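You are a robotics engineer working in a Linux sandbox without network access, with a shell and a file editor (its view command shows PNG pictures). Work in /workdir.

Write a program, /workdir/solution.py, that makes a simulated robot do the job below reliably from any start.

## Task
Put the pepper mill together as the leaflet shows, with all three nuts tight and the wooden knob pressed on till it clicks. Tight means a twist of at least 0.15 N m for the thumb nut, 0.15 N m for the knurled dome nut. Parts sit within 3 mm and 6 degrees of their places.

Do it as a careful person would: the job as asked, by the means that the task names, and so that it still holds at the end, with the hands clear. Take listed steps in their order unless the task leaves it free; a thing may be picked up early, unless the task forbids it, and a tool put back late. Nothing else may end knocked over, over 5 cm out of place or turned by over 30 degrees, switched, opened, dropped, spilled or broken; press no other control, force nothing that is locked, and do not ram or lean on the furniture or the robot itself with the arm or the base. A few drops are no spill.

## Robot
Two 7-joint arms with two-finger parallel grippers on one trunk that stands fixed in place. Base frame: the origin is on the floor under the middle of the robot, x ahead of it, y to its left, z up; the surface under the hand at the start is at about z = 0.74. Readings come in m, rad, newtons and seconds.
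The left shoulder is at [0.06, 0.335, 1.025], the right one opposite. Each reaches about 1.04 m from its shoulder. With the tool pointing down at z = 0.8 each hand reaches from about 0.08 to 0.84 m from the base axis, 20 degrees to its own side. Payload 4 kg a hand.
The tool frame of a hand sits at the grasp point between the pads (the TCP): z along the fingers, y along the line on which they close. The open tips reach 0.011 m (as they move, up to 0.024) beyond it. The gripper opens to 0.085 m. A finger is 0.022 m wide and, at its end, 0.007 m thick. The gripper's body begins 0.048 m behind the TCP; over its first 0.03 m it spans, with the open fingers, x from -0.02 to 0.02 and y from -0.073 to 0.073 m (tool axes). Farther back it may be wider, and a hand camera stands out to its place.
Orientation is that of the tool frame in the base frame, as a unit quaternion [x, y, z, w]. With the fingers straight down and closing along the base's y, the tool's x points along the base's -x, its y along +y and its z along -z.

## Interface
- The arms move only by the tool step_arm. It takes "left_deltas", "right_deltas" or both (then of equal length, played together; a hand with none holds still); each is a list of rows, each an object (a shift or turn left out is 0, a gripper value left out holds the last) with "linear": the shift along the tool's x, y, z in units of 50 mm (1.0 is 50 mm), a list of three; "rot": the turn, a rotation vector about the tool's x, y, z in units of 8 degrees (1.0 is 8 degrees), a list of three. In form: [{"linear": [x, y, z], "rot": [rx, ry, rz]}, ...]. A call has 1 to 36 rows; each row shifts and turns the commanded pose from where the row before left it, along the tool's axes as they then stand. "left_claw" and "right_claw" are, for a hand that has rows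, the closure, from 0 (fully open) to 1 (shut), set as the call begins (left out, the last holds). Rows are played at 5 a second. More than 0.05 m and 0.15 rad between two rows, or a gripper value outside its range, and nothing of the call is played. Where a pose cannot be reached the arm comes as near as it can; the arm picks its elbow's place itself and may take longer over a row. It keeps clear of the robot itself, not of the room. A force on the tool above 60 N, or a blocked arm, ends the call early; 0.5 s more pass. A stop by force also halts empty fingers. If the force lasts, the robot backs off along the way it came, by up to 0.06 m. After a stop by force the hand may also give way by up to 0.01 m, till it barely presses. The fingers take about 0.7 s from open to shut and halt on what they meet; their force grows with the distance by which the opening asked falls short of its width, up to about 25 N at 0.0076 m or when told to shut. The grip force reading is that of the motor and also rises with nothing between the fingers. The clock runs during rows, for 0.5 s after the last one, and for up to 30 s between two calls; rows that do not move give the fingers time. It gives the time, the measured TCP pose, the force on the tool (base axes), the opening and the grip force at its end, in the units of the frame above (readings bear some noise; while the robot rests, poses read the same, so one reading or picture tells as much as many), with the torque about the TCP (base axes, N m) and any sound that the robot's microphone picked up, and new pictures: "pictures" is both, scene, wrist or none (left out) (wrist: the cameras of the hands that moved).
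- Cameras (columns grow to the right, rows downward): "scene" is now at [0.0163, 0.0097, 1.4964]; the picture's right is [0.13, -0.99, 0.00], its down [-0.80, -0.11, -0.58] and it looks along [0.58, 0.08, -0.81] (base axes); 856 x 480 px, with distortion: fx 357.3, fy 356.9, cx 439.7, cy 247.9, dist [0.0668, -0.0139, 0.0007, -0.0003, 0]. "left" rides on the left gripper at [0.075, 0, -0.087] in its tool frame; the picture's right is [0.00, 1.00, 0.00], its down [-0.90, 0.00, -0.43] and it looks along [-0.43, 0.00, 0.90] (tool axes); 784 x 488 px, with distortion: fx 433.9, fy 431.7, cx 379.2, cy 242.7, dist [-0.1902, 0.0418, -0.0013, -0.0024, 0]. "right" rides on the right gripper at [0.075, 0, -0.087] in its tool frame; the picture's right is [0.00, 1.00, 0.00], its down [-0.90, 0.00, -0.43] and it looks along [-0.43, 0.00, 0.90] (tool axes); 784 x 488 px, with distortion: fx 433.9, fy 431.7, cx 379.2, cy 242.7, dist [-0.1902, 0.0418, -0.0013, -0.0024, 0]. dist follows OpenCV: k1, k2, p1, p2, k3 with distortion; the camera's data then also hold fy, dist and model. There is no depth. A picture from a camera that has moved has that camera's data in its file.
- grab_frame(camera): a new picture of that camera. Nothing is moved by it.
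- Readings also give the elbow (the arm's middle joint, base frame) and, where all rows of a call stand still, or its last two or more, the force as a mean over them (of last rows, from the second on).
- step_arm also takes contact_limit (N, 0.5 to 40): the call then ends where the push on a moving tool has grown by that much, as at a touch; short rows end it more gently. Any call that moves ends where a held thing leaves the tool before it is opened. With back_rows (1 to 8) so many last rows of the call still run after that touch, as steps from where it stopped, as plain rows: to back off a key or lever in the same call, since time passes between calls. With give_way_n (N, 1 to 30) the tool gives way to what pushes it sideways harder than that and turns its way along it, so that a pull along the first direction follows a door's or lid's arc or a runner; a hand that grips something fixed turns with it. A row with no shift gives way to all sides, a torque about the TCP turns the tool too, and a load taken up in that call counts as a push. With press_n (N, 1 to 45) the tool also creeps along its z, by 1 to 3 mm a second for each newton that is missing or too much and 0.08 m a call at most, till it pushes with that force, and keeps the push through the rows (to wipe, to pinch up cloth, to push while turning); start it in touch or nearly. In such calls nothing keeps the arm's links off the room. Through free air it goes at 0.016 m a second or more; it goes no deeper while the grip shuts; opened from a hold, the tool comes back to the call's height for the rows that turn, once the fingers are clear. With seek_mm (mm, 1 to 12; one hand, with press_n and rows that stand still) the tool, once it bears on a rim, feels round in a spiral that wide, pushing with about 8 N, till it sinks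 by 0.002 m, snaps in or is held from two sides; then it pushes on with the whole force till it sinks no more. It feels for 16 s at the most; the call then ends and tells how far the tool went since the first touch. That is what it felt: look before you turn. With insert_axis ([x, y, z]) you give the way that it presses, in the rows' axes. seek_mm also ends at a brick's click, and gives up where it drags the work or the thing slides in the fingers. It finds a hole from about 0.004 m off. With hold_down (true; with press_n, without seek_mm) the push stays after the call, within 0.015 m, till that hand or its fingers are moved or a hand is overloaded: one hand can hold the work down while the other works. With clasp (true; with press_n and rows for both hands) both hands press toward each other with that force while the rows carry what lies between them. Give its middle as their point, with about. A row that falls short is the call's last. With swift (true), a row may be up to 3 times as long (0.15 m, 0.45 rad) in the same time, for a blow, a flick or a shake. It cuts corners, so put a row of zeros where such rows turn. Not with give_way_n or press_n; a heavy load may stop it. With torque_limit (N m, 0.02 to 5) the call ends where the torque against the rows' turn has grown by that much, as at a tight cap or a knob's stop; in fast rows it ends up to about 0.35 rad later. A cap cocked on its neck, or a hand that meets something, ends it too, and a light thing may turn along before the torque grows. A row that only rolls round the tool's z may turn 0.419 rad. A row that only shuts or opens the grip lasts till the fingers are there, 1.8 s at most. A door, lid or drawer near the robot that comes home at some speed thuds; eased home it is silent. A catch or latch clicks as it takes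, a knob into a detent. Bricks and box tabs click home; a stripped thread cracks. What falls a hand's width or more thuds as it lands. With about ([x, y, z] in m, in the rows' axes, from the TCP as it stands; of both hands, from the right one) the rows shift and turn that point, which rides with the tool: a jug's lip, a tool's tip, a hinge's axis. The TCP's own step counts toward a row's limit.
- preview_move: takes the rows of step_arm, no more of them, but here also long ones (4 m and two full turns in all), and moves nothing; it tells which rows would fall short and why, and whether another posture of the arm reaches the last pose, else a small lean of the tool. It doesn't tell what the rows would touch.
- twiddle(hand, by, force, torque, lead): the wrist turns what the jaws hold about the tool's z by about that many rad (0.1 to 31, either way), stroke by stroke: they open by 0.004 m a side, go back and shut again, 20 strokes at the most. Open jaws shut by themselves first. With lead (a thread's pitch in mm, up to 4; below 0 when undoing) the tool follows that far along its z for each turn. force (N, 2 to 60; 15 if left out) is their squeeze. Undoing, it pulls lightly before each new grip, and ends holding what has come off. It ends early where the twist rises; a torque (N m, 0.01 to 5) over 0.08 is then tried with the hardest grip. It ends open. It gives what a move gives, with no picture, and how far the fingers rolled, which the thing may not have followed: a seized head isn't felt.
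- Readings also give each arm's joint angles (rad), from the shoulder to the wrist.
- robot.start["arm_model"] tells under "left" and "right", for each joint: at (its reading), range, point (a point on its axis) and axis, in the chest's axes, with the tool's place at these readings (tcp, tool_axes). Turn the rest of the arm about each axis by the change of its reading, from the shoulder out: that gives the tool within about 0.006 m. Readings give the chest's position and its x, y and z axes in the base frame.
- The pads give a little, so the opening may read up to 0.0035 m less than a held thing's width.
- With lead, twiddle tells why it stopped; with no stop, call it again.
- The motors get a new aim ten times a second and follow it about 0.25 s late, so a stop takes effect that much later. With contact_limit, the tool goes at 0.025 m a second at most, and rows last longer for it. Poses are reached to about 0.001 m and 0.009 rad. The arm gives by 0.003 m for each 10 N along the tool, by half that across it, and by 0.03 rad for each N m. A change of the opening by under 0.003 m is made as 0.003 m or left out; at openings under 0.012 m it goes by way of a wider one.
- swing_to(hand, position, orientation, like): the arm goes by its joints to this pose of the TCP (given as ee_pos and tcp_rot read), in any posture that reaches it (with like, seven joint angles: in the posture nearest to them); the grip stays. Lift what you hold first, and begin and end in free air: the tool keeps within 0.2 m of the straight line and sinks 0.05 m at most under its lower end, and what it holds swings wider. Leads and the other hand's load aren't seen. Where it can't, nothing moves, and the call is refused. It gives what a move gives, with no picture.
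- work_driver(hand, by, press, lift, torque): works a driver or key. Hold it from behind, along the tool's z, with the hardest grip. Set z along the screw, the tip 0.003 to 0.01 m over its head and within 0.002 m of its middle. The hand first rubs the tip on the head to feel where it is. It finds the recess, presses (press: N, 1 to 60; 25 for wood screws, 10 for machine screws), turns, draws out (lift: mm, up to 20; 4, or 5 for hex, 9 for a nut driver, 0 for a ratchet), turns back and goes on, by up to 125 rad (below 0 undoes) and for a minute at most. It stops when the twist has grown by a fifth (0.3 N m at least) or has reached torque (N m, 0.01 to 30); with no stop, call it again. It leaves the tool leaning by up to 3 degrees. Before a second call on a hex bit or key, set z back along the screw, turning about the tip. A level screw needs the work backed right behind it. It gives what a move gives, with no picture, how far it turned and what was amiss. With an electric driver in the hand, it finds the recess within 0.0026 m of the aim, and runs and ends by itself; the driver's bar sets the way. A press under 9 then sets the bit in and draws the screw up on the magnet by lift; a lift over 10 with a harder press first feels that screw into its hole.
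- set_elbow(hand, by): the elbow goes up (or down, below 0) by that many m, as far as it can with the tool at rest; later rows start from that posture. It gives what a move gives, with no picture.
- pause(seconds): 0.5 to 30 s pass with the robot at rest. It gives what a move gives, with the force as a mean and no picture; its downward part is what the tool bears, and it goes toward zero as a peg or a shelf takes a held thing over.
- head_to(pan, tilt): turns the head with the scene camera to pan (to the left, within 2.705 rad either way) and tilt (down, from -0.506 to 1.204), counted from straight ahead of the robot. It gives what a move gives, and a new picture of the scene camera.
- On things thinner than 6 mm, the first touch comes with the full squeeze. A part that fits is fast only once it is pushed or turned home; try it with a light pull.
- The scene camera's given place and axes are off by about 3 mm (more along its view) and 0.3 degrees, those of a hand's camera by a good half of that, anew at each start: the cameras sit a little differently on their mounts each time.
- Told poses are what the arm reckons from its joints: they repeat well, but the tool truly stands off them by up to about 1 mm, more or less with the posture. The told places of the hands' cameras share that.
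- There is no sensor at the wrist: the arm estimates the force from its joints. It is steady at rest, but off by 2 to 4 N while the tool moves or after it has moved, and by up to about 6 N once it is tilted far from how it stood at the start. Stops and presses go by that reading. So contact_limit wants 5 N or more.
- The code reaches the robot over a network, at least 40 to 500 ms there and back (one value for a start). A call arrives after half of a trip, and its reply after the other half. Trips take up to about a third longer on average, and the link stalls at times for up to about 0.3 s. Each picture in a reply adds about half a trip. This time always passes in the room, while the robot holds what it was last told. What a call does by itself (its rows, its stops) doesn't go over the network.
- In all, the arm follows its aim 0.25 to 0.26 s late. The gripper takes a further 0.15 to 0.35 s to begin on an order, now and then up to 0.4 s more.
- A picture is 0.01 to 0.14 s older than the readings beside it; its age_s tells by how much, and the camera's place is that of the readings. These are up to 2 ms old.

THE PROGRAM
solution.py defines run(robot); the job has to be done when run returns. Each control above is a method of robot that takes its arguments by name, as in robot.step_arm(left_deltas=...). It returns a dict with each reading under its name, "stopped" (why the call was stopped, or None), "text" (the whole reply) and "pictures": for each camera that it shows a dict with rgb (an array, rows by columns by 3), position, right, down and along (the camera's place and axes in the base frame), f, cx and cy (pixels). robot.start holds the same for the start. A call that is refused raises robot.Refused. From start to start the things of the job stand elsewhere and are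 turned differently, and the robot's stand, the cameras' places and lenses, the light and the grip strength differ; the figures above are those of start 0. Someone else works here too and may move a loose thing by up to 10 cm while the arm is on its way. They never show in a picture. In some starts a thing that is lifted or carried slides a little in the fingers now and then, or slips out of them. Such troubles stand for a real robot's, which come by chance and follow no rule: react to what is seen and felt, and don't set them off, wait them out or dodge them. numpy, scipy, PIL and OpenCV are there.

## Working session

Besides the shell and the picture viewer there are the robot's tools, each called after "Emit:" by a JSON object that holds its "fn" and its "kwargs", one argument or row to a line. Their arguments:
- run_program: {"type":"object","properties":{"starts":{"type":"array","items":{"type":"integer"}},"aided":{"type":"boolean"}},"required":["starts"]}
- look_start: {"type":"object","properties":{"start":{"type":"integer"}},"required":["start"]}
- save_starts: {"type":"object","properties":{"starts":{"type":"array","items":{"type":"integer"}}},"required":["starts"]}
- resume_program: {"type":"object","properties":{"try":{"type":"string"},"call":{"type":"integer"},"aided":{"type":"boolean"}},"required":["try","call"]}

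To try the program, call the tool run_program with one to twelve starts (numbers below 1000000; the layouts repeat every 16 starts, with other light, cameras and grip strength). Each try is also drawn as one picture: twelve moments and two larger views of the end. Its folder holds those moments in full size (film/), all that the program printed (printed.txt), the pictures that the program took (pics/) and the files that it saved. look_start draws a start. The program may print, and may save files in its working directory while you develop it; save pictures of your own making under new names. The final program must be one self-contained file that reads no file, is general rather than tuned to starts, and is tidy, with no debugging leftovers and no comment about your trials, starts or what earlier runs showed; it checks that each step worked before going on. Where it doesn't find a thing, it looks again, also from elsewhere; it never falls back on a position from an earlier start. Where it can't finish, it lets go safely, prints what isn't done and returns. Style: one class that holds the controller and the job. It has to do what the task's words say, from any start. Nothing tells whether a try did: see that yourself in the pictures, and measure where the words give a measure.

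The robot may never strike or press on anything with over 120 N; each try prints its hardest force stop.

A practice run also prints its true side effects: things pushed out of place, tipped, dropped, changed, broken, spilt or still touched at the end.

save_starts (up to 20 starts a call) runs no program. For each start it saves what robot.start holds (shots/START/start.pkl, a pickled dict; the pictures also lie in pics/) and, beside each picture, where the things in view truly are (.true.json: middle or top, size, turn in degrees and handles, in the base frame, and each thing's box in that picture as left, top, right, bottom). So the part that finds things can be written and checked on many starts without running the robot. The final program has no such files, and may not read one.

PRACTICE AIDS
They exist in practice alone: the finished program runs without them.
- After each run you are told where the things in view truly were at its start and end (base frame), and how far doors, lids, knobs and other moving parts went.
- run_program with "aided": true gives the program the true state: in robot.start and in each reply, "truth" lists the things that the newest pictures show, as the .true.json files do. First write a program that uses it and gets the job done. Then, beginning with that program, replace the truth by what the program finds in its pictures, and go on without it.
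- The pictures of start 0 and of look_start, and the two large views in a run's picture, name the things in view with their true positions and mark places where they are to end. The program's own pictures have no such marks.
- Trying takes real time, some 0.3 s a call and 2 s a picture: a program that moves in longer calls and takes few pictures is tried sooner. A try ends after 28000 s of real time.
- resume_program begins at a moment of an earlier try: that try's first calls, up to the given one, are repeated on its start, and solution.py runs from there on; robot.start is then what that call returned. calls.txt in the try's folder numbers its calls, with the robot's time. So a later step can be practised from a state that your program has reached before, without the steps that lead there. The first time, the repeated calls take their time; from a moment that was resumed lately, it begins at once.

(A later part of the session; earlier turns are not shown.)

```bash
cd /workdir; cat src/m_job.py; cat src/z_run.py
```

```text
    # ------------------------------------------------------------ fitting the parts

    def watch(self, hand, spot, beside):
        """Brings the hand's camera to see a spot of the mill, clear of the other hand at the poses beside.

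        It looks past the posts and slantwise to the other hand's fingers, from elsewhere at each attempt.
        """
        gap, target = self.gap(OTHER[hand]), carry(self.case, (*spot[:2], np.clip(spot[2] + 40, 0, 135)))
        ground = self.ground(extra=[carry(T, gripper_points(round(gap + SPARE))[:, :3]) + 50 * Z for T in beside])
        screens = [*self.screens(mill=spot[2] < BEARING_TOP), (gripper(gap), beside[0])]
        probes = carry(self.case, spot + grid((8, 8, 4), 4))
        options = np.array(list(product((240, 280, 330), range(-80, 81, 10), (48, 62, 72))))
        yaws = options[:, 1] - 90 * SIDE[hand]
        poses = np.array([eye_pose(target, distance, yaw, tilt) for (distance, _, tilt), yaw in zip(options, yaws)])
        sights = np.array([heading(yaw) for yaw in yaws])
        costs = self.effort(hand, poses) + abs(options - (240, 0, 62)) @ (1 / 100, 1 / 400, 1 / 40)
        costs += 100 * (intrusion(ground, gripper_points(OPEN), poses)[:, -1] > 0)
        costs += 6 * np.maximum(0, 0.5 - abs(sights @ self.case[:3, 1]))
        costs += 3 * abs(abs(sights @ beside[0][:3, 1]) - (0.65, 0.45, 0.8)[self.attempt % 3])
        costs += [4 * hidden(screens, probes, carry(T, CAMERA)) for T in poses]
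        self.say("watch", hand, options[costs.argmin()], costs.min(), abs(sights[costs.argmin()] @ np.c_[self.case[:3, 1], beside[0][:3, 1]]))  #D
        self.travel({hand: poses[costs.argmin()]}, {hand: OPEN}, exact=False)
        self.watcher = None

    def gauge(self, hand, name):
        """Measures with both cameras where the case stands and how the step's part sits, held or fitted.

        Returns the part's pose in the case's frame.
        """
        own, watcher = (self.look(each, self.screens(mill=False)) for each in (hand, OTHER[hand]))
        case, tool, held = levelled(self.case, TABLE), self.tool(hand), self.held
        fresh = self.watcher is None or not np.allclose(self.watcher[0], watcher.told, atol=0.5)
        if not fresh:
            watcher.T = self.watcher[1] @ inverse(self.watcher[0]) @ watcher.told
        guides = ("crank", "shaft") if held and SHAFT_TIP in STEPS[name].ledges else ("crank",)
        names = [other for other in self.fitted if other in guides or other == name]
        if "shaft" in guides:
            self.fitted["shaft"] = in_bearing(self.fitted["shaft"], self.fitted)
        things = [(mill_shape(tuple(other for other in self.fitted if other not in names)), case, shift(z=50), "case")]
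        for other in names:
            freedom = "bushed" if other == "shaft" and "bush" in self.fitted else other
            things.append((SHAPES[STEPS[other].kind], case @ self.fitted[other], shift(y=50 * (other == "drawer")),
                           freedom if freedom in FREEDOMS else "resting"))
        if held:
            self.check_grip()
            T = squeezed(held.pinch, held.T)
            things.append((SHAPES[held.part.kind], tool @ T, inverse(T) @ shift(z=18), "taken" if fresh else "held"))
        poses, supports = gauged(own, watcher, things, fresh)
        self.trace_gauge(name, [own, watcher], things, poses, supports, names)  #D
        self.case_lost = supports[0] < 0.3
        if self.case_lost:
            raise RuntimeError("the case is no longer where it was")
        if supports[-1 if held else 1 + names.index(name)] < 0.22:
            raise RuntimeError(f"the {name} is not where it should be")
        self.case, self.watcher = poses[0], (watcher.told, watcher.T)
        self.fitted.update({other: inverse(self.case) @ T for other, T in zip(names, poses[1:])})
        if held:
            held.T = inverse(tool) @ poses[-1]
            return self.carried()
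        return self.fitted[name]

    def carried(self):
        """The held part's pose in the case's frame."""
        return inverse(self.case) @ self.tool(self.held.hand) @ self.held.T @ inverse(self.held.spin)

    def carrying(self, T):
        """The tool's pose that has the held part at the pose T in the case's frame."""
        return self.case @ T @ self.held.spin @ inverse(self.held.T)

    def track(self, name, z, ledge=None):
        """The part's pose in the case's frame at the height z on its way over a ledge."""
        seat = STEPS[name].seat
        if name == "knob":
            crank = self.fitted["crank"]
            return crank @ shift(CRANK_ARM, 0, z - STEPS["crank"].seat[2, 3])
        if ledge not in ON_SHAFT:
            return placed(seat, (*seat[:2, 3], z))
        shaft = self.fitted["shaft"]
        yaw = wrapped(bearing(shaft[:3, 0]), 90) if name == "crank" else 0
        return shift(*carry(shaft, Z * (ledge - shaft[2, 3]))[:2], z) @ turn(Z * yaw)

    def entry(self, name):
        """The pose in the case's frame from which the part is brought to its seat."""
        if name == "drawer":
            return DRAWER_OUT
        top = PIN_TOP if "crank" in self.fitted else SHAFT_TIP if "shaft" in self.fitted else POST_TOP
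        return placed(STEPS[name].seat, (*STEPS[name].seat[:2, 3], top + 14))

    def sits(self, name, T):
        """Whether the pose in the case's frame is on the part's track, and far enough along it."""
        step = STEPS[name]
        if name == "drawer":
            return abs(T[0, 3]) < 12 and DRAWER_OUT[1, 3] + 25 < T[1, 3] < 0 and angle(T[:3, 1], Y) < 16
        aside = norm(T[:2, 3] - self.track(name, T[2, 3])[:2, 3])
        return aside < 4.5 and step.seat[2, 3] - 6 < T[2, 3] < step.deep and angle(T[:3, 2], Z) < 14

    def fetch(self, name):
        """Takes the step's part in a grip that suits its seat, by way of the table where there is none."""
        kind = STEPS[name].kind
        ends = (DRAWER_OUT, DRAWER_HALF_IN) if name == "drawer" else (STEPS[name].seat, self.entry(name))
        for _ in range(4):
            part, views = self.find(kind)
            if self.sits(name, inverse(self.case) @ part.T):
                self.forget(part)
                self.fitted[name] = inverse(self.case) @ part.T
                return
            goal, other_end = self.case @ ends
            choice = self.plan(part, spun(kind, goal), (other_end - goal)[:3, 3])
            if choice:
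                self.take(part, views, choice)
                self.held.spin = inverse(goal) @ choice.goal
                return
            if not self.relay(part, views):
                self.make_room(part)
        raise RuntimeError(f"no grip on the {name} suits its seat")

    def clear_lane(self):
        """Moves aside the parts that lie in the drawer's way."""
        def in_the_way(part):
            return in_lane(self.case, carry(part.T, SHAPES[part.kind].skin[:, 0]), 12).any()

        for part in [part for part in self.loose if part.kind != "drawer" and in_the_way(part)]:
            views = self.inspect(part)
            if views and in_the_way(part) and not self.relay(part, views):
                raise RuntimeError(f"the {part.kind} lies in the drawer's way")

    def slide_in(self):
        """Slides the held drawer half way in.

        A case that is shoved along turns if the drawer has met a jamb, and which way tells the side;
        if it does not turn, the drawer is tried higher or lower.
        """
        hand, stops, rises, x = self.held.hand, list(DRAWER_STOPS), list(DRAWER_RISES), 0.0

        def slide(y, pace, rise):
            self.steer(hand, self.carrying(shift(x, y, DRAWER_OUT[2, 3] + rise)), pace, 7)

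        slide(DRAWER_OUT[1, 3], 5, 2)
        y = self.gauge(hand, "drawer")[1, 3]
        for _ in range(len(stops) + 5):
            before = self.case
            for goal in (y, y + 1.5, stops[0]):
                slide(goal, 3, rises[0])
            y, shove = self.gauge(hand, "drawer")[1, 3], inverse(before) @ self.case
            caught, swerve = y < stops[0] - 2.5, bearing(shove[:3, 0])
            if y > DRAWER_STOPS[1 if caught else -1] - 2.5:
                return
            if not caught:
                stops.pop(0)
            elif abs(swerve) > max(0.5, 0.22 * shove[1, 3]):
                x -= np.copysign(2.0, swerve)
            else:
                rises.append(rises.pop(0))
            y -= 6 * caught
        raise RuntimeError("the drawer did not go in")

    def pass_ledge(self, name, ledge):
        """Lowers the held part past a ledge; where it catches, it is lifted and tried a little aside."""
        hand, step = self.held.hand, STEPS[name]
        probes = PROBES[:8] + TWISTS if (name, ledge) == ("crank", SQUARE_TOP) else PROBES
        for tries, (x, y, yaw) in enumerate(probes):
            def lower(z, pace, aside=shift(x, y) @ turn(Z * yaw)):
                return self.steer(hand, self.carrying(self.track(name, z, ledge) @ aside), pace)

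            if tries or ledge not in (SQUARE_TOP, SQUARE_FOOT):
                lower(ledge + 6.5, 5)
                if tries < 2 or tries % 3 == 0:
                    self.gauge(hand, name)
                lower(ledge + 4.5, 3)
            lower(ledge + 2.2, 3)
            lower(ledge - 5.5, 1.2)
            self.check_grip()
            z = self.carried()[2, 3]
            self.say("ledge", name, ledge, "try", tries, self.carried()[:3, 3], self.track(name, z, ledge)[:2, 3])  #D
            if z < ledge - 2.3:
                if yaw:
                    self.fitted["shaft"] = self.fitted["shaft"] @ turn(Z * yaw)
                return
            if z > ledge + 6 and tries:
                break
        raise RuntimeError(f"the {step.kind} caught on its way down")

    def lower(self, name):
        """Lowers the held part until it bears on its seat, or on the thread or pin above that."""
        hand, step = self.held.hand, STEPS[name]
        for ledge in step.ledges:
            self.pass_ledge(name, ledge)
        for _ in range(2):
            for z, pace in ((step.seat[2, 3] + 4, 3), (step.seat[2, 3] - 3, 1.2)):
                if self.carried()[2, 3] > z + 1:
                    here = self.carried()
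                    self.steer(hand, self.carrying(placed(here, (*here[:2, 3], z))), pace)
            self.check_grip()
            if self.sits(name, self.carried()) or self.sits(name, self.gauge(hand, name)):
                return
        if not step.seat[2, 3] - 6 < self.carried()[2, 3] < step.ledges[-1] - 6:
            raise RuntimeError(f"the {name} did not come down to its seat")

    def swing_crank(self, hand, yaw):
        """Turns the crank, by what the hand holds of it, from this yaw to the case's right."""
        if abs(yaw) > 0.7:
            arc = np.linspace(0, -yaw, 2 + int(abs(yaw) / 3))[1:]
            self.play({hand: [about(self.case, turn(Z * a)) @ self.aim[hand] for a in arc]}, contact_limit=10)
            self.fitted.update({name: turn(Z * -yaw) @ T for name, T in self.fitted.items() if name in MOVING})

    def press(self, hand, depth):
        """Presses the knob down by the depth, harder each time, until it clicks."""
        home = moved(self.tool(hand), -depth * Z)
        for force in (20, 28, 38):
            if not self.clicked:
                self.go(hand, moved(home, -Z * (1.5 + force / 3)), pace=0.8, contact_limit=force)
                self.say("press", force, (self.tool(hand) - home)[:3, 3], self.clicked)  #D

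    def fit(self, name):
        """Brings the held part to its seat, lets go of it and checks that it stays there."""
        hand, step, part = self.held.hand, STEPS[name], self.held.part
        entry, self.clicked = self.entry(name), False
        self.bring(hand, self.carrying(moved(entry, 30 * Z * (name == "drawer"))))
        if name == "drawer":
            target, stations = (0, -68, 28), (DRAWER_OUT, DRAWER_HALF_IN)
        else:
            target = (*step.seat[:2, 3], step.ledges[0] + 4)
            stations = (placed(entry, (*target[:2], target[2] + 4)), entry, step.seat)
        self.watch(OTHER[hand], target, [self.carrying(T) for T in stations])
        self.gauge(hand, name)
        try:
            if name == "drawer":
                self.slide_in()
            else:
                self.lower(name)
        except RuntimeError:
            back = (entry - self.carried())[:3, 3] * (Y if name == "drawer" else Z)
            self.go(hand, moved(self.aim[hand], self.case[:3, :3] @ back), pace=6)
            raise
        if name == "crank":
            self.swing_crank(hand, bearing(self.carried()[:3, 0]))
        if name == "knob":
            self.swing_crank(hand, bearing(self.carried()[:3, 3]))
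            self.press(hand, self.carried()[2, 3] - step.seat[2, 3])
        self.fitted[name] = self.carried()
        self.fitted[name][2, 3] = max(self.fitted[name][2, 3], step.seat[2, 3])
        self.release()
        try:
            if not self.sits(name, self.gauge(hand, name)):
                raise RuntimeError(f"the {name} did not stay on its seat")
        except RuntimeError:
            part.T = self.case @ self.fitted.pop(name)
            self.loose.append(part)
            raise

    # ------------------------------------------------------------ pushing home and tightening

    def upright_over(self, point, hands=HANDS, yaws=range(0, 360, 15)):
        """The hand and the turn (in the case's frame) with which an upright tool stands best at a point of the mill."""
        turns = np.array([pointing_down(yaw) for yaw in yaws])
        poses = self.case @ pose(point) @ turns
        costs = np.array([self.effort(hand, poses) + self.handiness(hand, poses)
                          + abs(poses[0, 1, 3] - self.shoulder[hand][1]) / 1000 for hand in hands])
        row, column = np.unravel_index(costs.argmin(), costs.shape)
        return hands[row], turns[column]

    def push_drawer(self, name):
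        """Pushes the drawer home by its knob, with the side of the shut fingers."""
        home = STEPS[name].seat[1, 3]
        hand, R = self.upright_over((0, home - 60, 60), yaws=(90, 270))

        def before(y, rise=0):
            return self.case @ placed(R, (0, y - PUSH_OFFSET, 35 + rise))

        self.bring(hand, before(self.fitted[name][1, 3] - 10, 45), 0)
        self.watch(OTHER[hand], (0, -68, 28), [before(-115), before(home), before(home - 60, 35)])
        further = 0
        for _ in range(4):
            y = self.gauge(hand, name)[1, 3]
            if y > home - 1.5:
                return
            further += 0.7 * (home - y) if y > home - 10 else 0
            self.steer(hand, before(y - 10))
            self.steer(hand, before(home - 8), limit=8)
            self.steer(hand, before(home + min(further, 5)), 2, 8)
            y = (inverse(self.case) @ self.tool(hand))[1, 3] + PUSH_OFFSET
            self.fitted[name] = placed(STEPS[name].seat, (0, y, 8))
            self.go(hand, before(y - 10), before(y - 60, 35))
        raise RuntimeError("the drawer did not go home")

    def hold_crank(self, hand, name):
        """Takes the crank by its pin and holds it level, so that the shaft cannot turn."""
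        def pin(crank):
            return carry(self.case @ crank, (CRANK_ARM, 0, 22.5))

        def grip(R):
            return placed(R, pin(self.fitted["crank"]) - (tip_reach(6) - 6) * R[:3, 2])

        options = np.array(list(product(range(135, 226, 15), (55, 65, 75))))
        poses = np.array([grip(self.case @ pointing_down(*option)) for option in options])
        costs = self.effort(hand, poses) + crowding(self.ground(), gripper_points(26), poses)
        R = poses[(costs + abs(options - (180, 65)) @ (1 / 100, 1 / 50)).argmin()]
        self.travel({hand: grip(R) @ shift(z=-45)}, {hand: 26})
        self.gauge(OTHER[hand], name)
        for back in (15, 0):
            self.steer(hand, grip(R) @ shift(z=-back), limit=8)
        self.set_fingers(hand, 0)
        self.say("pin", self.gap(hand), pin(STEPS["crank"].seat) - pin(self.fitted["crank"]))  #D
        if not self.holds(hand, 6):
            raise RuntimeError("the fingers did not get the crank's pin")
        self.steer(hand, moved(self.tool(hand), pin(STEPS["crank"].seat) - pin(self.fitted["crank"])), 2)
        self.fitted["crank"] = STEPS["crank"].seat

    def hold_case(self, hand):
        """Presses the shut fingers on a corner of the deck at the hand's side, so that the case cannot turn."""
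        def toe_on(corner, swerve, pitch):
            R = pointing_down(bearing(-corner) + swerve, pitch)
            return self.case @ placed(R, corner - carry(R, (11, 0, tip_reach(0) - 2)))

        corners = [np.array([-48.0 * SIDE[hand], y, DECK]) for y in (-44, 44)]
        options = list(product(corners, (-40, -20, 0, 20, 40), (38, 45, 52)))
        poses = np.array([toe_on(*option) for option in options])
        costs = self.effort(hand, poses) + crowding(self.ground(), gripper_points(0), shift(z=6) @ poses)
        costs += [abs(swerve) / 100 + abs(pitch - 45) / 50 for _, swerve, pitch in options]
        T = poses[(costs + SIDE[hand] * poses[:, 1, 2]).argmin()]
        self.say("hold", self.told(T), costs.min())  #D
        self.travel({hand: moved(T, 25 * Z) @ shift(z=-30)}, {hand: 0})
        self.steer(hand, moved(T, 3 * Z), limit=8)
        self.play({hand: [self.aim[hand]] * 10}, press_n=14, insert_axis=(-T[2, :3]).tolist(), hold_down=True)

    def screw_down(self, hand, lowest):
        """Turns the nut between the fingers, no deeper than the height; True once it meets the torque at once."""
        for _ in range(8):
            reply = self.note(self.robot.twiddle(hand=hand, by=31, force=15, torque=TORQUE, lead=1.0))
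            self.aim[hand] = self.tool(hand)
            if "torque asked" in (reply["stopped"] or "") and abs(reply.get("fingers rolled", 0)) < 0.5:
                return True
            if "hold nothing" in reply["text"]:
                break
            if self.aim[hand][2, 3] < lowest:
                self.go(hand, placed(self.aim[hand], (*self.aim[hand][:2, 3], lowest)))
        return False

    def tighten(self, name):
        """Screws a nut tight while the other hand holds against it, and checks that it is down."""
        step, dome = STEPS[name], name == "dome nut"
        width, side = PINCHES[step.kind][0].width, "right" if step.seat[0, 3] > 0 else "left"
        hand, R = self.upright_over(step.seat[:3, 3] + 45 * Z, [side])
        helper = OTHER[hand]

        def grip(T, rise=0):
            return self.case @ placed(R, carry(T, 7 * Z) + Z * (tip_reach(width) - 4 + rise))

        def watch():
            beside = [grip(self.fitted[name], 24) @ turn(Z * a) for a in range(0, 360, 30)]
            self.watch(helper, step.seat[:3, 3] + 16 * Z, beside + [moved(T, -30 * Z) for T in beside])

        self.bring(hand, grip(self.fitted[name], 24), width + SPARE)
        if dome:
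            self.hold_crank(helper, name)
        else:
            watch()
        T = self.gauge(hand, name)
        for rise in (12, 5, 0):
            self.steer(hand, grip(T, rise), 4, 8)
        if not dome:
            self.hold_case(helper)
        tight = self.screw_down(hand, grip(step.seat)[2, 3])
        self.fitted[name] = step.seat
        self.let_go(hand, width, 28)
        if not dome:
            self.go(helper, moved(self.tool(helper), 20 * Z), moved(self.tool(helper), 30 * Z) @ shift(z=-40))
            watch()
        T = self.gauge(hand, name)
        if dome:
            self.set_fingers(helper, 26)
            self.go(helper, self.aim[helper] @ shift(z=-45))
        if not tight or T[2, 3] > step.seat[2, 3] + 3:
            raise RuntimeError(f"the {name} is not tight")

    def press_knob(self, name):
        """Presses on the knob's top with the shut fingers, unless it has clicked home already."""
        if self.clicked:
            return
        hand, R = self.upright_over(STEPS[name].seat[:3, 3] + 60 * Z)

        def over(rise):
            return self.case @ placed(R, carry(self.fitted[name], 34 * Z) + Z * (tip_reach(0) + rise))

        self.bring(hand, over(18), 0)
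        self.watch(OTHER[hand], STEPS[name].seat[:3, 3] + 20 * Z, [over(18), over(-10)])
        depth = self.gauge(hand, name)[2, 3] - STEPS[name].seat[2, 3]
        for rise in (8, 2):
            self.steer(hand, over(rise))
        self.press(hand, depth + 2)
        self.go(hand, over(25))
        T = inverse(self.fitted["crank"]) @ self.gauge(hand, name)
        if not self.clicked and T[2, 3] > 9:
            raise RuntimeError("the knob did not click")

    # ------------------------------------------------------------ the job

    def assemble(self, name):
        """Does one step of the leaflet, going on from wherever an earlier attempt has left it."""
        if self.case is None:
            self.survey()
        if name not in self.fitted and not self.held:
            if name == "drawer":
                self.clear_lane()
            self.fetch(name)
        if self.held:
            self.fit(name)
        finish = {"drawer": self.push_drawer, "nut": self.tighten, "dome": self.tighten, "knob": self.press_knob}
        if STEPS[name].kind in finish:
            finish[STEPS[name].kind](name)
        if name not in MOVING:
            self.fitted[name] = STEPS[name].seat

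    def notice_loss(self):
        """Counts a part that has left the fingers among the loose ones again."""
        self.note(self.robot.pause(seconds=1))
        held = self.held
        if held and not self.holds(held.hand, held.pinch.width):
            held.part.T = resting(held.part.kind, self.tool(held.hand) @ held.T, TABLE)
            self.loose.append(held.part)
            self.held = None

    def clear_hands(self):
        """Puts back what is held and takes both hands away from the work."""
        if self.held:
            self.set_down(self.held.part.T)
        for hand in HANDS:
            if self.tool(hand)[2, 3] < TABLE + 230:
                if self.gap(hand) > 2 and self.state[hand + "_gripper_force"] > 6:
                    self.set_fingers(hand, self.gap(hand) + SPARE)
                self.steer(hand, moved(self.aim[hand], 40 * way_out(self.aim[hand])), limit=15)
        self.park(*HANDS)

    def recover(self):
        """Gets ready for another attempt; a part that has failed thrice in one grip is taken anew."""
        self.notice_loss()
        if self.held:
            self.held.setbacks += 1
        if not self.held or self.held.setbacks >= 3:
            self.clear_hands()
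        if self.case_lost:
            self.find_case()

    def persist(self, name):
        """Tries a step until it works or the attempts are used up; returns what went wrong last, or None."""
        trouble = None
        for attempt in range(ATTEMPTS):
            self.attempt = attempt
            try:
                if trouble:
                    self.recover()
                self.assemble(name)
                return None
            except (RuntimeError, self.robot.Refused) as error:
                trouble = error
                self.trace_trouble(name, error)  #D
        return trouble

    def build(self):
        for index, name in enumerate(STEPS):
            if name in self.finished: continue  #D
            self.checkpoint(name)  #D
            trouble = self.persist(name)
            if trouble:
                print(f"Not done: {', '.join(list(STEPS)[index:])} ({trouble}).")
                break
            self.finished.append(name)  #D
        try:
            self.notice_loss()
            self.clear_hands()
        except (RuntimeError, self.robot.Refused) as error:
            print(f"The hands could not be taken clear ({error}).")


def run(robot):
    MillBuilder(robot).build()
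```

```bash
cd /workdir; cat src/d_search.py
```

```text
# ---------------------------------------------------------------- finding things

CELL, STOREY = 2.5, 4.0
WIDE = (8, 6, 4, 2.5, 1.5, 1.5)
FROM_ABOVE = SimpleNamespace(T=shift(z=3000) @ turn(X * 180), focal=np.ones(2), centre=np.full(2, 10.0),
                             size=np.full(2, 21), dist=np.zeros(5), screens=[])


def ranked(entries):
    """(merit, ...) tuples, the highest merit first."""
    return sorted(entries, key=lambda entry: -entry[0])


def best(entries):
    return ranked(entries)[0]


def table_tones(view):
    """The colours of the picture where it shows the height of the table top, sorted from grey to yellow."""
    points = np.c_[grid((350, 600), 12) + (600, 50), np.full(59 * 101, TABLE)]
    points = points[in_sight(view, points)]
    if len(points) < 20:
        return view.tone[::8, ::8].reshape(-1, 4)
    tones = sample(view.tone, project(view, points)[None] / 2)[0]
    return tones[tones[:, 1].argsort()]


def balance(view, tint):
    """Makes the view's colours relative to the table top, whose hue in this camera is the tint."""
    tones = table_tones(view)
    whiteness = np.clip((tint[1] - tones[:, 1]) / 0.25, 0, 1)
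    view.tone = view.tone - np.float32([*tint, np.percentile(tones[:, 2] - 0.32 * whiteness, 60), 0])


def likeness(tones, kind):
    """How well each tone suits a kind of thing; bare metal may also mirror the table, and the dome glints."""
    def near(name):
        mean, spread = np.float32(PAINTS[name])
        return np.exp(-0.5 * (((tones[..., :3] - mean) / spread) ** 2).sum(-1))

    colour = near(PAINT_OF[kind])
    if PAINT_OF[kind] in ("iron", "steel"):
        colour = np.maximum(colour, 0.6 * near("mirrored table"))
    if kind == "dome":
        return colour * np.clip(tones[..., 3] / 0.4, 0.3, 1) ** 2
    return 0.3 + 0.7 * colour if kind == "drawer" else colour


def facing(view, s, T, screens=(), most=120):
    """Points of the shape's skin that face the camera and show in the view."""
    eye = carry(inverse(T), view.T[:3, 3])
    skin = s.skin[(unit(eye - s.skin[:, 0]) * s.skin[:, 1]).sum(1) > 0.45]
    skin = skin[np.linspace(0, len(skin) - 1, min(len(skin), most)).astype(int)]
    points = carry(T, skin[:, 0] + 0.4 * skin[:, 1])
    return points[in_sight(view, points, [(s, T), *screens])]


def paint(views, kind, s, T, screens=()):
    """How well the colours where the shape would show agree with those of a kind."""
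    matches = []
    for view in views:
        points = facing(view, s, T, screens)
        if len(points):
            matches.append(likeness(sample(view.tone, project(view, points)[None] / 2)[0], kind))
    return float(np.concatenate(matches).mean()) if matches else 0.0


def merit(views, kind, T, screens=()):
    """How sure it is that a thing of this kind lies at T."""
    s = SHAPES[kind]
    score = support(views, s, T, screens) * min(1.0, 1.5 * paint(views, kind, s, T, screens)) ** 0.7
    if kind == "drawer":
        score *= 0.6 + 0.4 * min(1.0, 2.5 * paint(views, "nut", block(-4, 4, -18.2, -12, 13, 23.2), T, [(s, T)]))
    return score * (0.75 if kind == "dome" and T[2, 2] < -0.9 else 1)  # it seldom balances on its cap


@lru_cache(maxsize=None)
def stances(kind):
    """The ways a thing may rest on level ground: its pose, and its outline and skin as seen from above.

    The outline is given in cells, heights and directions, the skin in cells and heights.
    """
    s, found = SHAPES[kind], []
    for tilt in TILTS.get(kind, ANY_TILT):
        T = turn(Y * tilt) @ pose(-s.middle)
        points = carry(T, s.skin[:, 0])
        T = moved(T, -Z * points[:, 2].min())
        index, weights = outline(FROM_ABOVE, s, T)
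        weights *= carry(T, s.edges[index, 0])[:, 2] < 140
        even = (np.arange(48) + 0.5) / 48
        edges = s.edges[index[np.searchsorted(np.cumsum(weights), even * weights.sum())]]
        skin = facing(FROM_ABOVE, s, T, most=400)
        skin = skin[skin[:, 2] < 140]
        skin = skin[(even[1::3] * len(skin)).astype(int)]
        first, span = YAWS.get(kind, (0, 360 if tilt % 180 else PERIOD.get(kind, 0)))
        count = max(1, round(np.radians(span) * np.hypot(*points.T[:2]).max() / (2 * CELL)))
        for yaw in first + np.arange(count) * span / count:
            R = turn(Z * yaw)
            runs = edges[:, 1] @ (R @ T)[:3, :3].T
            ways = np.round(np.arctan2(runs[:, 1], runs[:, 0]) * 8 / np.pi) % 8
            scale = (CELL, CELL, STOREY)
            found.append(SimpleNamespace(T=R @ T, group=(tilt, yaw // 90 if kind in PERIOD else 0),
                                         skin=np.round(carry(R, skin) / scale).astype(int),
                                         edges=np.round(np.c_[carry(R @ T, edges[:, 0]) / scale, ways]).astype(int)))
    return found


def level_edges(view, distance):
    """For each pixel: how clear a level edge of each bearing shows, and how much the pixel counts."""
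    maps = edge_maps(view, int(np.clip(round(2.0 * view.focal[0] / distance), 2, 5)))
    columns, rows = view.size // 8
    pixels = np.stack(np.meshgrid(np.arange(columns), np.arange(rows)), -1).reshape(-1, 2) * 8.0 + 3.5
    points = on_level(view, pixels, TABLE + 10)
    here, size = project(view, points), tuple(view.size)
    turned = []
    for a in np.arange(8) * 22.5:
        along = project(view, points + heading(a)) - here
        ways = np.round(np.arctan2(along[:, 1], along[:, 0]) * 8 / np.pi + 4).astype(int) % 8
        ways = cv2.resize(ways.astype(np.uint8).reshape(rows, columns), size, interpolation=cv2.INTER_NEAREST)
        turned.append(np.take_along_axis(maps, ways[None], 0)[0])
    rays = view.T[:3, 3] - points
    worth = in_sight(view, points) * unit(rays)[:, 2] ** 2 * view.focal[0] / np.linalg.norm(rays, axis=1)
    worth = cv2.erode(np.float32(worth).reshape(rows, columns), np.ones((3, 3)))
    return np.stack(turned[:4], -1), np.stack(turned[4:], -1), worth


def evidence(views, centre, spans):
    """A grid of cells round the centre, and a function that tells for one storey above the table
    what the views agree on there: edges of each bearing, and the colour."""
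    xs, ys = (c + np.arange(-round(span / CELL), round(span / CELL) + 1) * CELL for c, span in zip(centre, spans))
    sources = [(view, *level_edges(view, view.T[2, 3] - TABLE)) for view in views]

    @lru_cache(maxsize=None)
    def storey(k):
        points = np.stack(np.broadcast_arrays(xs[:, None], ys, TABLE + STOREY * k), -1).astype(np.float32)
        edges, tones = (np.zeros((len(xs), len(ys), depth), np.float32) for depth in (8, 4))
        total = np.full((len(xs), len(ys), 1), 1e-3, np.float32)
        for view, first, second, worth in sources:
            pixels = project(view, points)
            inside = ((pixels > 0) & (pixels < view.size - 1)).all(-1)
            weight = (sample(worth, (pixels - 3.5) / 8) * inside)[..., None]
            edges += weight * np.concatenate([sample(first, pixels), sample(second, pixels)], -1)
            tones += weight * sample(view.tone, pixels / 2)
            total += weight
        return np.moveaxis(edges / (total + 0.15), -1, 0).astype(np.uint8, order="C"), np.float16(tones / total)

    return SimpleNamespace(xs=xs, ys=ys, storey=storey, views=views)


def added(layers, shifts):
    """The sum of maps, each read at an offset in cells."""
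    total = np.zeros(layers[0].shape, np.uint16)
    rows, columns = total.shape
    for layer, (i, j) in zip(layers, shifts):
        if abs(i) < rows and abs(j) < columns:
            total[max(0, -i):rows - max(0, i), max(0, -j):columns - max(0, j)] += \
                layer[max(0, i):rows + min(0, i), max(0, j):columns + min(0, j)]
    return total


def proposals(field, kind, keep):
    """Likely poses of a thing in the field, place by place; every other place is the best for it to stand upright."""
    colour = lru_cache(maxsize=None)(lambda k: (255 * likeness(field.storey(k)[1], kind)).astype(np.uint8))
    groups = {}
    for floor in FLOORS.get(kind, (TABLE, BOARD)):
        base = round((floor - TABLE) / STOREY)
        for stance in stances(kind):
            edges = added([field.storey(base + k)[0][way] for _, _, k, way in stance.edges], stance.edges[:, :2])
            skin = added([colour(base + k) for k in stance.skin[:, 2]], stance.skin[:, :2])
            score = edges * np.sqrt(skin, dtype=np.float32)
            top, which, poses = groups.setdefault(stance.group, (0 * score, np.zeros(score.shape, np.int16), []))
            which[score > top] = len(poses)
            np.maximum(top, score, out=top)
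            poses.append(moved(stance.T, Z * floor))
    rankings = np.array([np.max([top for (tilt, _), (top, _, _) in groups.items() if tilt <= most], 0)
                         for most in (0, 180)])
    reach = max(6, int(np.ptp(SHAPES[kind].skin[:, 0, :2], axis=0).min() * 0.6 / CELL))
    for ranking, favour in list(zip(rankings, (2.0, 1.15))) * 12:
        i, j = np.unravel_index(ranking.argmax(), ranking.shape)
        rankings[:, max(0, i - reach):i + reach + 1, max(0, j - reach):j + reach + 1] = 0
        near, choices = (slice(max(0, i - 4), i + 5), slice(max(0, j - 4), j + 5)), []
        for (tilt, _), (top, which, poses) in groups.items():
            a, b = np.unravel_index(top[near].argmax(), top[near].shape)
            spot = (field.xs[near[0]][a], field.ys[near[1]][b], 0)
            choices.append((top[near][a, b] * (1 if tilt else favour), moved(poses[which[near][a, b]], spot)))
        yield [T for _, T in ranked(choices)[:keep]]


def settled(views, kind, T, screens=()):
    """The pose near T that fits the views best, and its merit."""
    s = SHAPES[kind]
    sharpness = [len(facing(view, s, T, screens, 30)) * view.focal[0] / norm(view.T[:3, 3] - T[:3, 3])
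                 for view in views]
    views = [views[k] for k in np.argsort(sharpness)[::-1][:4] if sharpness[k] > 0.2 * max(sharpness)]
    spin = 8 if kind in PERIOD or kind == "dome" else 0.01
    trials = []
    for start in [T, T @ turn(Z * 22.5)] if kind == "dome" else [T]:
        if abs(T[2, 2]) > 0.999:
            P = refine(views, s, start, (5, 5, 2, 0.05, 0.05, spin), WIDE, screens)
            trials.append((merit(views, kind, P, screens), P))
        if kind not in YAWS and kind != "board":
            P = refine(views, s, start, (5, 5, 4, 12, 12, spin), WIDE, screens)
            trials.append((0.9 * merit(views, kind, P, screens), P))
    return best(trials)


def tumbled(views, kind, T):
    """Of all the ways in which a round thing may lie at T's place, the one that fits best, with its merit."""
    middle = SHAPES[kind].middle
    starts = [pose(carry(T, middle)) @ turn(Z * yaw) @ turn(Y * tilt) @ pose(-middle)
              for tilt in TILTS.get(kind, ANY_TILT) for yaw in range(0, 360 if tilt % 180 else 1, 30)]
    return best(settled(views, kind, P) for P in starts)


def search(field, kind, places, keep, taken=()):
    """Where a thing of this kind may lie, apart from the (kind, pose) pairs that are taken.

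    Returns (merit, pose) pairs, the best first.
    """
    likely = (poses for poses in proposals(field, kind, keep) if vacant(kind, poses[0], taken, 0.3))
    found = [best(settled(field.views, kind, T) for T in poses) for poses in islice(likely, places)]
    return ranked(entry for entry in found if vacant(kind, entry[1], taken))


def upright_shaft(views, T):
    """The shaft where it stands in its holder near T: its merit and pose."""
    s, offsets = SHAPES["shaft"], grid((16, 16, 0), 1.0)
    T = moved(T, offsets[sweep(views, joined(s, SHAPES["holder"]), T, offsets, 2).argmax()])
    for view in views:
        view.responses.clear()  # to spare memory
    screens = [(SHAPES["holder"], T)]
    T = refine(views, s, T, (2, 2, 1, 1.5, 1.5, 0.01), (3, 2, 1.5), screens)
    return merit(views, "shaft", T, screens), T


def overlap(first, A, second, B):
    """The greater share of either thing that lies within the other's bounds."""
    if {first, second} in ({"rib", "bridge"}, {"rib", "crank"}, {"holder", "shaft"}):
        return 0.0
    ways = ((SHAPES[first], SHAPES[second], inverse(B) @ A), (SHAPES[second], SHAPES[first], inverse(A) @ B))
    return max((abs(carry(T, s.skin[::7, 0]) - t.middle) < np.ptp(t.skin[:, 0], axis=0) / 2 + 1).all(1).mean()
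               for s, t, T in ways)


def vacant(kind, T, taken, share=0.12):
    """Whether a thing of this kind can lie at T beside the (kind, pose) pairs that are taken."""
    return all(overlap(kind, T, *other) <= share for other in taken)


def clutter(field, known):
    """Points over the large coloured things in the field that are none of the known ones."""
    strange = np.uint8(abs(field.storey(6)[1][..., 0]) > 0.25)
    count, labels = cv2.connectedComponents(cv2.morphologyEx(strange, cv2.MORPH_OPEN, np.ones((15, 15))))
    found = [np.zeros((0, 3))]
    for label in range(1, count):
        i, j = np.nonzero(labels == label)
        points = np.c_[field.xs[i], field.ys[j], np.full(len(i), TABLE + 50)]
        if all(norm(points.mean(0)[:2] - carry(T, SHAPES[kind].middle)[:2]) > 60 for kind, T in known):
            found.append(points)
    return np.concatenate(found)


# ---------------------------------------------------------------- gauging the mill

# How things may have moved: the likely spread of their shift and turn, the shifts and turns
# to try, and the toll for each mm or degree of them.
FREEDOMS = {
    "case": ((2, 2, 1.5, 0.25, 0.25, 1.5), grid((16, 16, 2), 2), [Z * a for a in range(-9, 10, 3)], 0.004),
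    "glimpse": ((1.5, 1.5, 1, 0.2, 0.2, 0.5), grid((4.5, 4.5, 0), 1.5), [0 * Z], 0.01),
    "taken": ((1.5, 1, 1.5, 1.5, 3, 1.5), grid((12, 4.5, 24), 1.5) + 9 * Z, [Y * a for a in range(-16, 17, 4)], 0.003),
    "held": ((1, 0.7, 1, 1, 1.5, 1), grid((9, 3, 12), 1.5), [Y * a for a in range(-12, 13, 4)], 0.008),
    "resting": ((1.5, 1.5, 1.5, 1.5, 1.5, 1.5), grid((6, 6, 9), 1.5), [0 * Z], 0.006),
    "drawer": ((1.5, 2, 1.5, 3, 0.7, 1.5), grid((3, 12, 9), 1.5), [X * a for a in range(-8, 9, 4)], 0.002),
    "shaft": ((0.3, 0.3, 0.5, 1.2, 1.2, 0.05), [0 * Z], grid((5, 5, 0), 1.6), 0.01),
    "bushed": ((0.15, 0.15, 0.5, 0.3, 0.3, 0.05), [0 * Z], [0 * Z], 0.01),
    "crank": ((0.8, 0.8, 0.8, 1.5, 3, 3), [0 * Z], grid((0, 9, 21), 3), 0.003),
}
FAITH = 0.5
CAMERA_SPREAD = (1.5, 1.5, 1.5, 0.3, 0.3, 0.3)


def apart(A, B, F):
    """How far two poses differ, in mm at the frame F and in degrees together."""
    change = inverse(F) @ A @ inverse(B) @ F
    return norm(change[:3, 3]) + norm(turn_vector(change))


def regained(views, s, T, F, freedom, screens):
    """The fit that the views bear out best, less a toll for how far it lies from T."""
    spread, offsets, turns, toll = FREEDOMS[freedom]
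    offsets, trials = offsets @ F[:3, :3].T, []
    for vector in turns:
        P = about(F, turn(vector)) @ T
        scores = sweep(views, s, P, offsets, 2, screens, 150) - toll * (np.linalg.norm(offsets, axis=1) + norm(vector))
        for _ in range(min(2, len(offsets))):
            trials.append((scores.max(), moved(P, offsets[scores.argmax()])))
            scores[np.linalg.norm(offsets - offsets[scores.argmax()], axis=1) < 2.5] = -1
    starts = [T, *(P for _, P in ranked(trials)[:3])]
    fits = [refine(views, s, P, spread, (4, 3, 2, 1.5), screens, F, FAITH) for P in starts]
    return max(fits, key=lambda P: support(views, s, P, screens) - toll * apart(P, T, F))


def gauged(own, watcher, things, fresh):
    """Fits the mill and the parts on and over it to two views; returns their poses and supports.

    Each thing is a shape, its pose, a frame relative to that pose, and its freedom in that frame.
    The mill comes first, and all but what is held ride on it. The working hand's own camera sets
    the frame; the watcher's may be a little off, the more so when it is fresh at its place.
    """
    views, (shapes, poses, frames, freedoms) = [own, watcher], map(list, zip(*things))
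    rides = [freedom not in ("taken", "held") for freedom in freedoms]

    def others(k):
        return [(s, T) for j, (s, T) in enumerate(zip(shapes, poses)) if j != k]

    def change_of(k, seen_by, freedom):
        return regained(seen_by, shapes[k], poses[k], poses[k] @ frames[k], freedom, others(k)) @ inverse(poses[k])

    def move_mill(change):
        poses[:] = [change @ T if riding else T for riding, T in zip(rides, poses)]

    def layout(x):
        moves = [nudge(T @ F, x[6 + 6 * k:]) for k, (T, F) in enumerate(zip(poses, frames))]
        moves = [moves[0] @ move if k and rides[k] else move for k, move in enumerate(moves)]
        cameras = [own.T, nudge(poses[0] @ shift(z=110), x) @ watcher.T]
        return [(s, move @ T) for s, move, T in zip(shapes, moves, poses)], cameras

    change = change_of(0, [watcher], "case")
    if fresh and apart(change, np.eye(4), poses[0] @ frames[0]) < 7:
        watcher.T = inverse(change) @ watcher.T
    else:
        move_mill(change)
    change = change_of(0, [own], "glimpse")
    watcher.T = change @ watcher.T
    move_mill(change)
    for k in range(1, len(things)):
        poses[k] = change_of(k, views, freedoms[k]) @ poses[k]
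    spread = np.concatenate([CAMERA_SPREAD, *(FREEDOMS[freedom][0] for freedom in freedoms)])
    fits, (_, watcher.T) = layout(adjust(views, layout, spread, (3, 2, 1.5), faith=FAITH))
    poses[:] = [T for _, T in fits]
    return poses, [support(views, s, T, others(k)) for k, (s, T) in enumerate(fits)]
```

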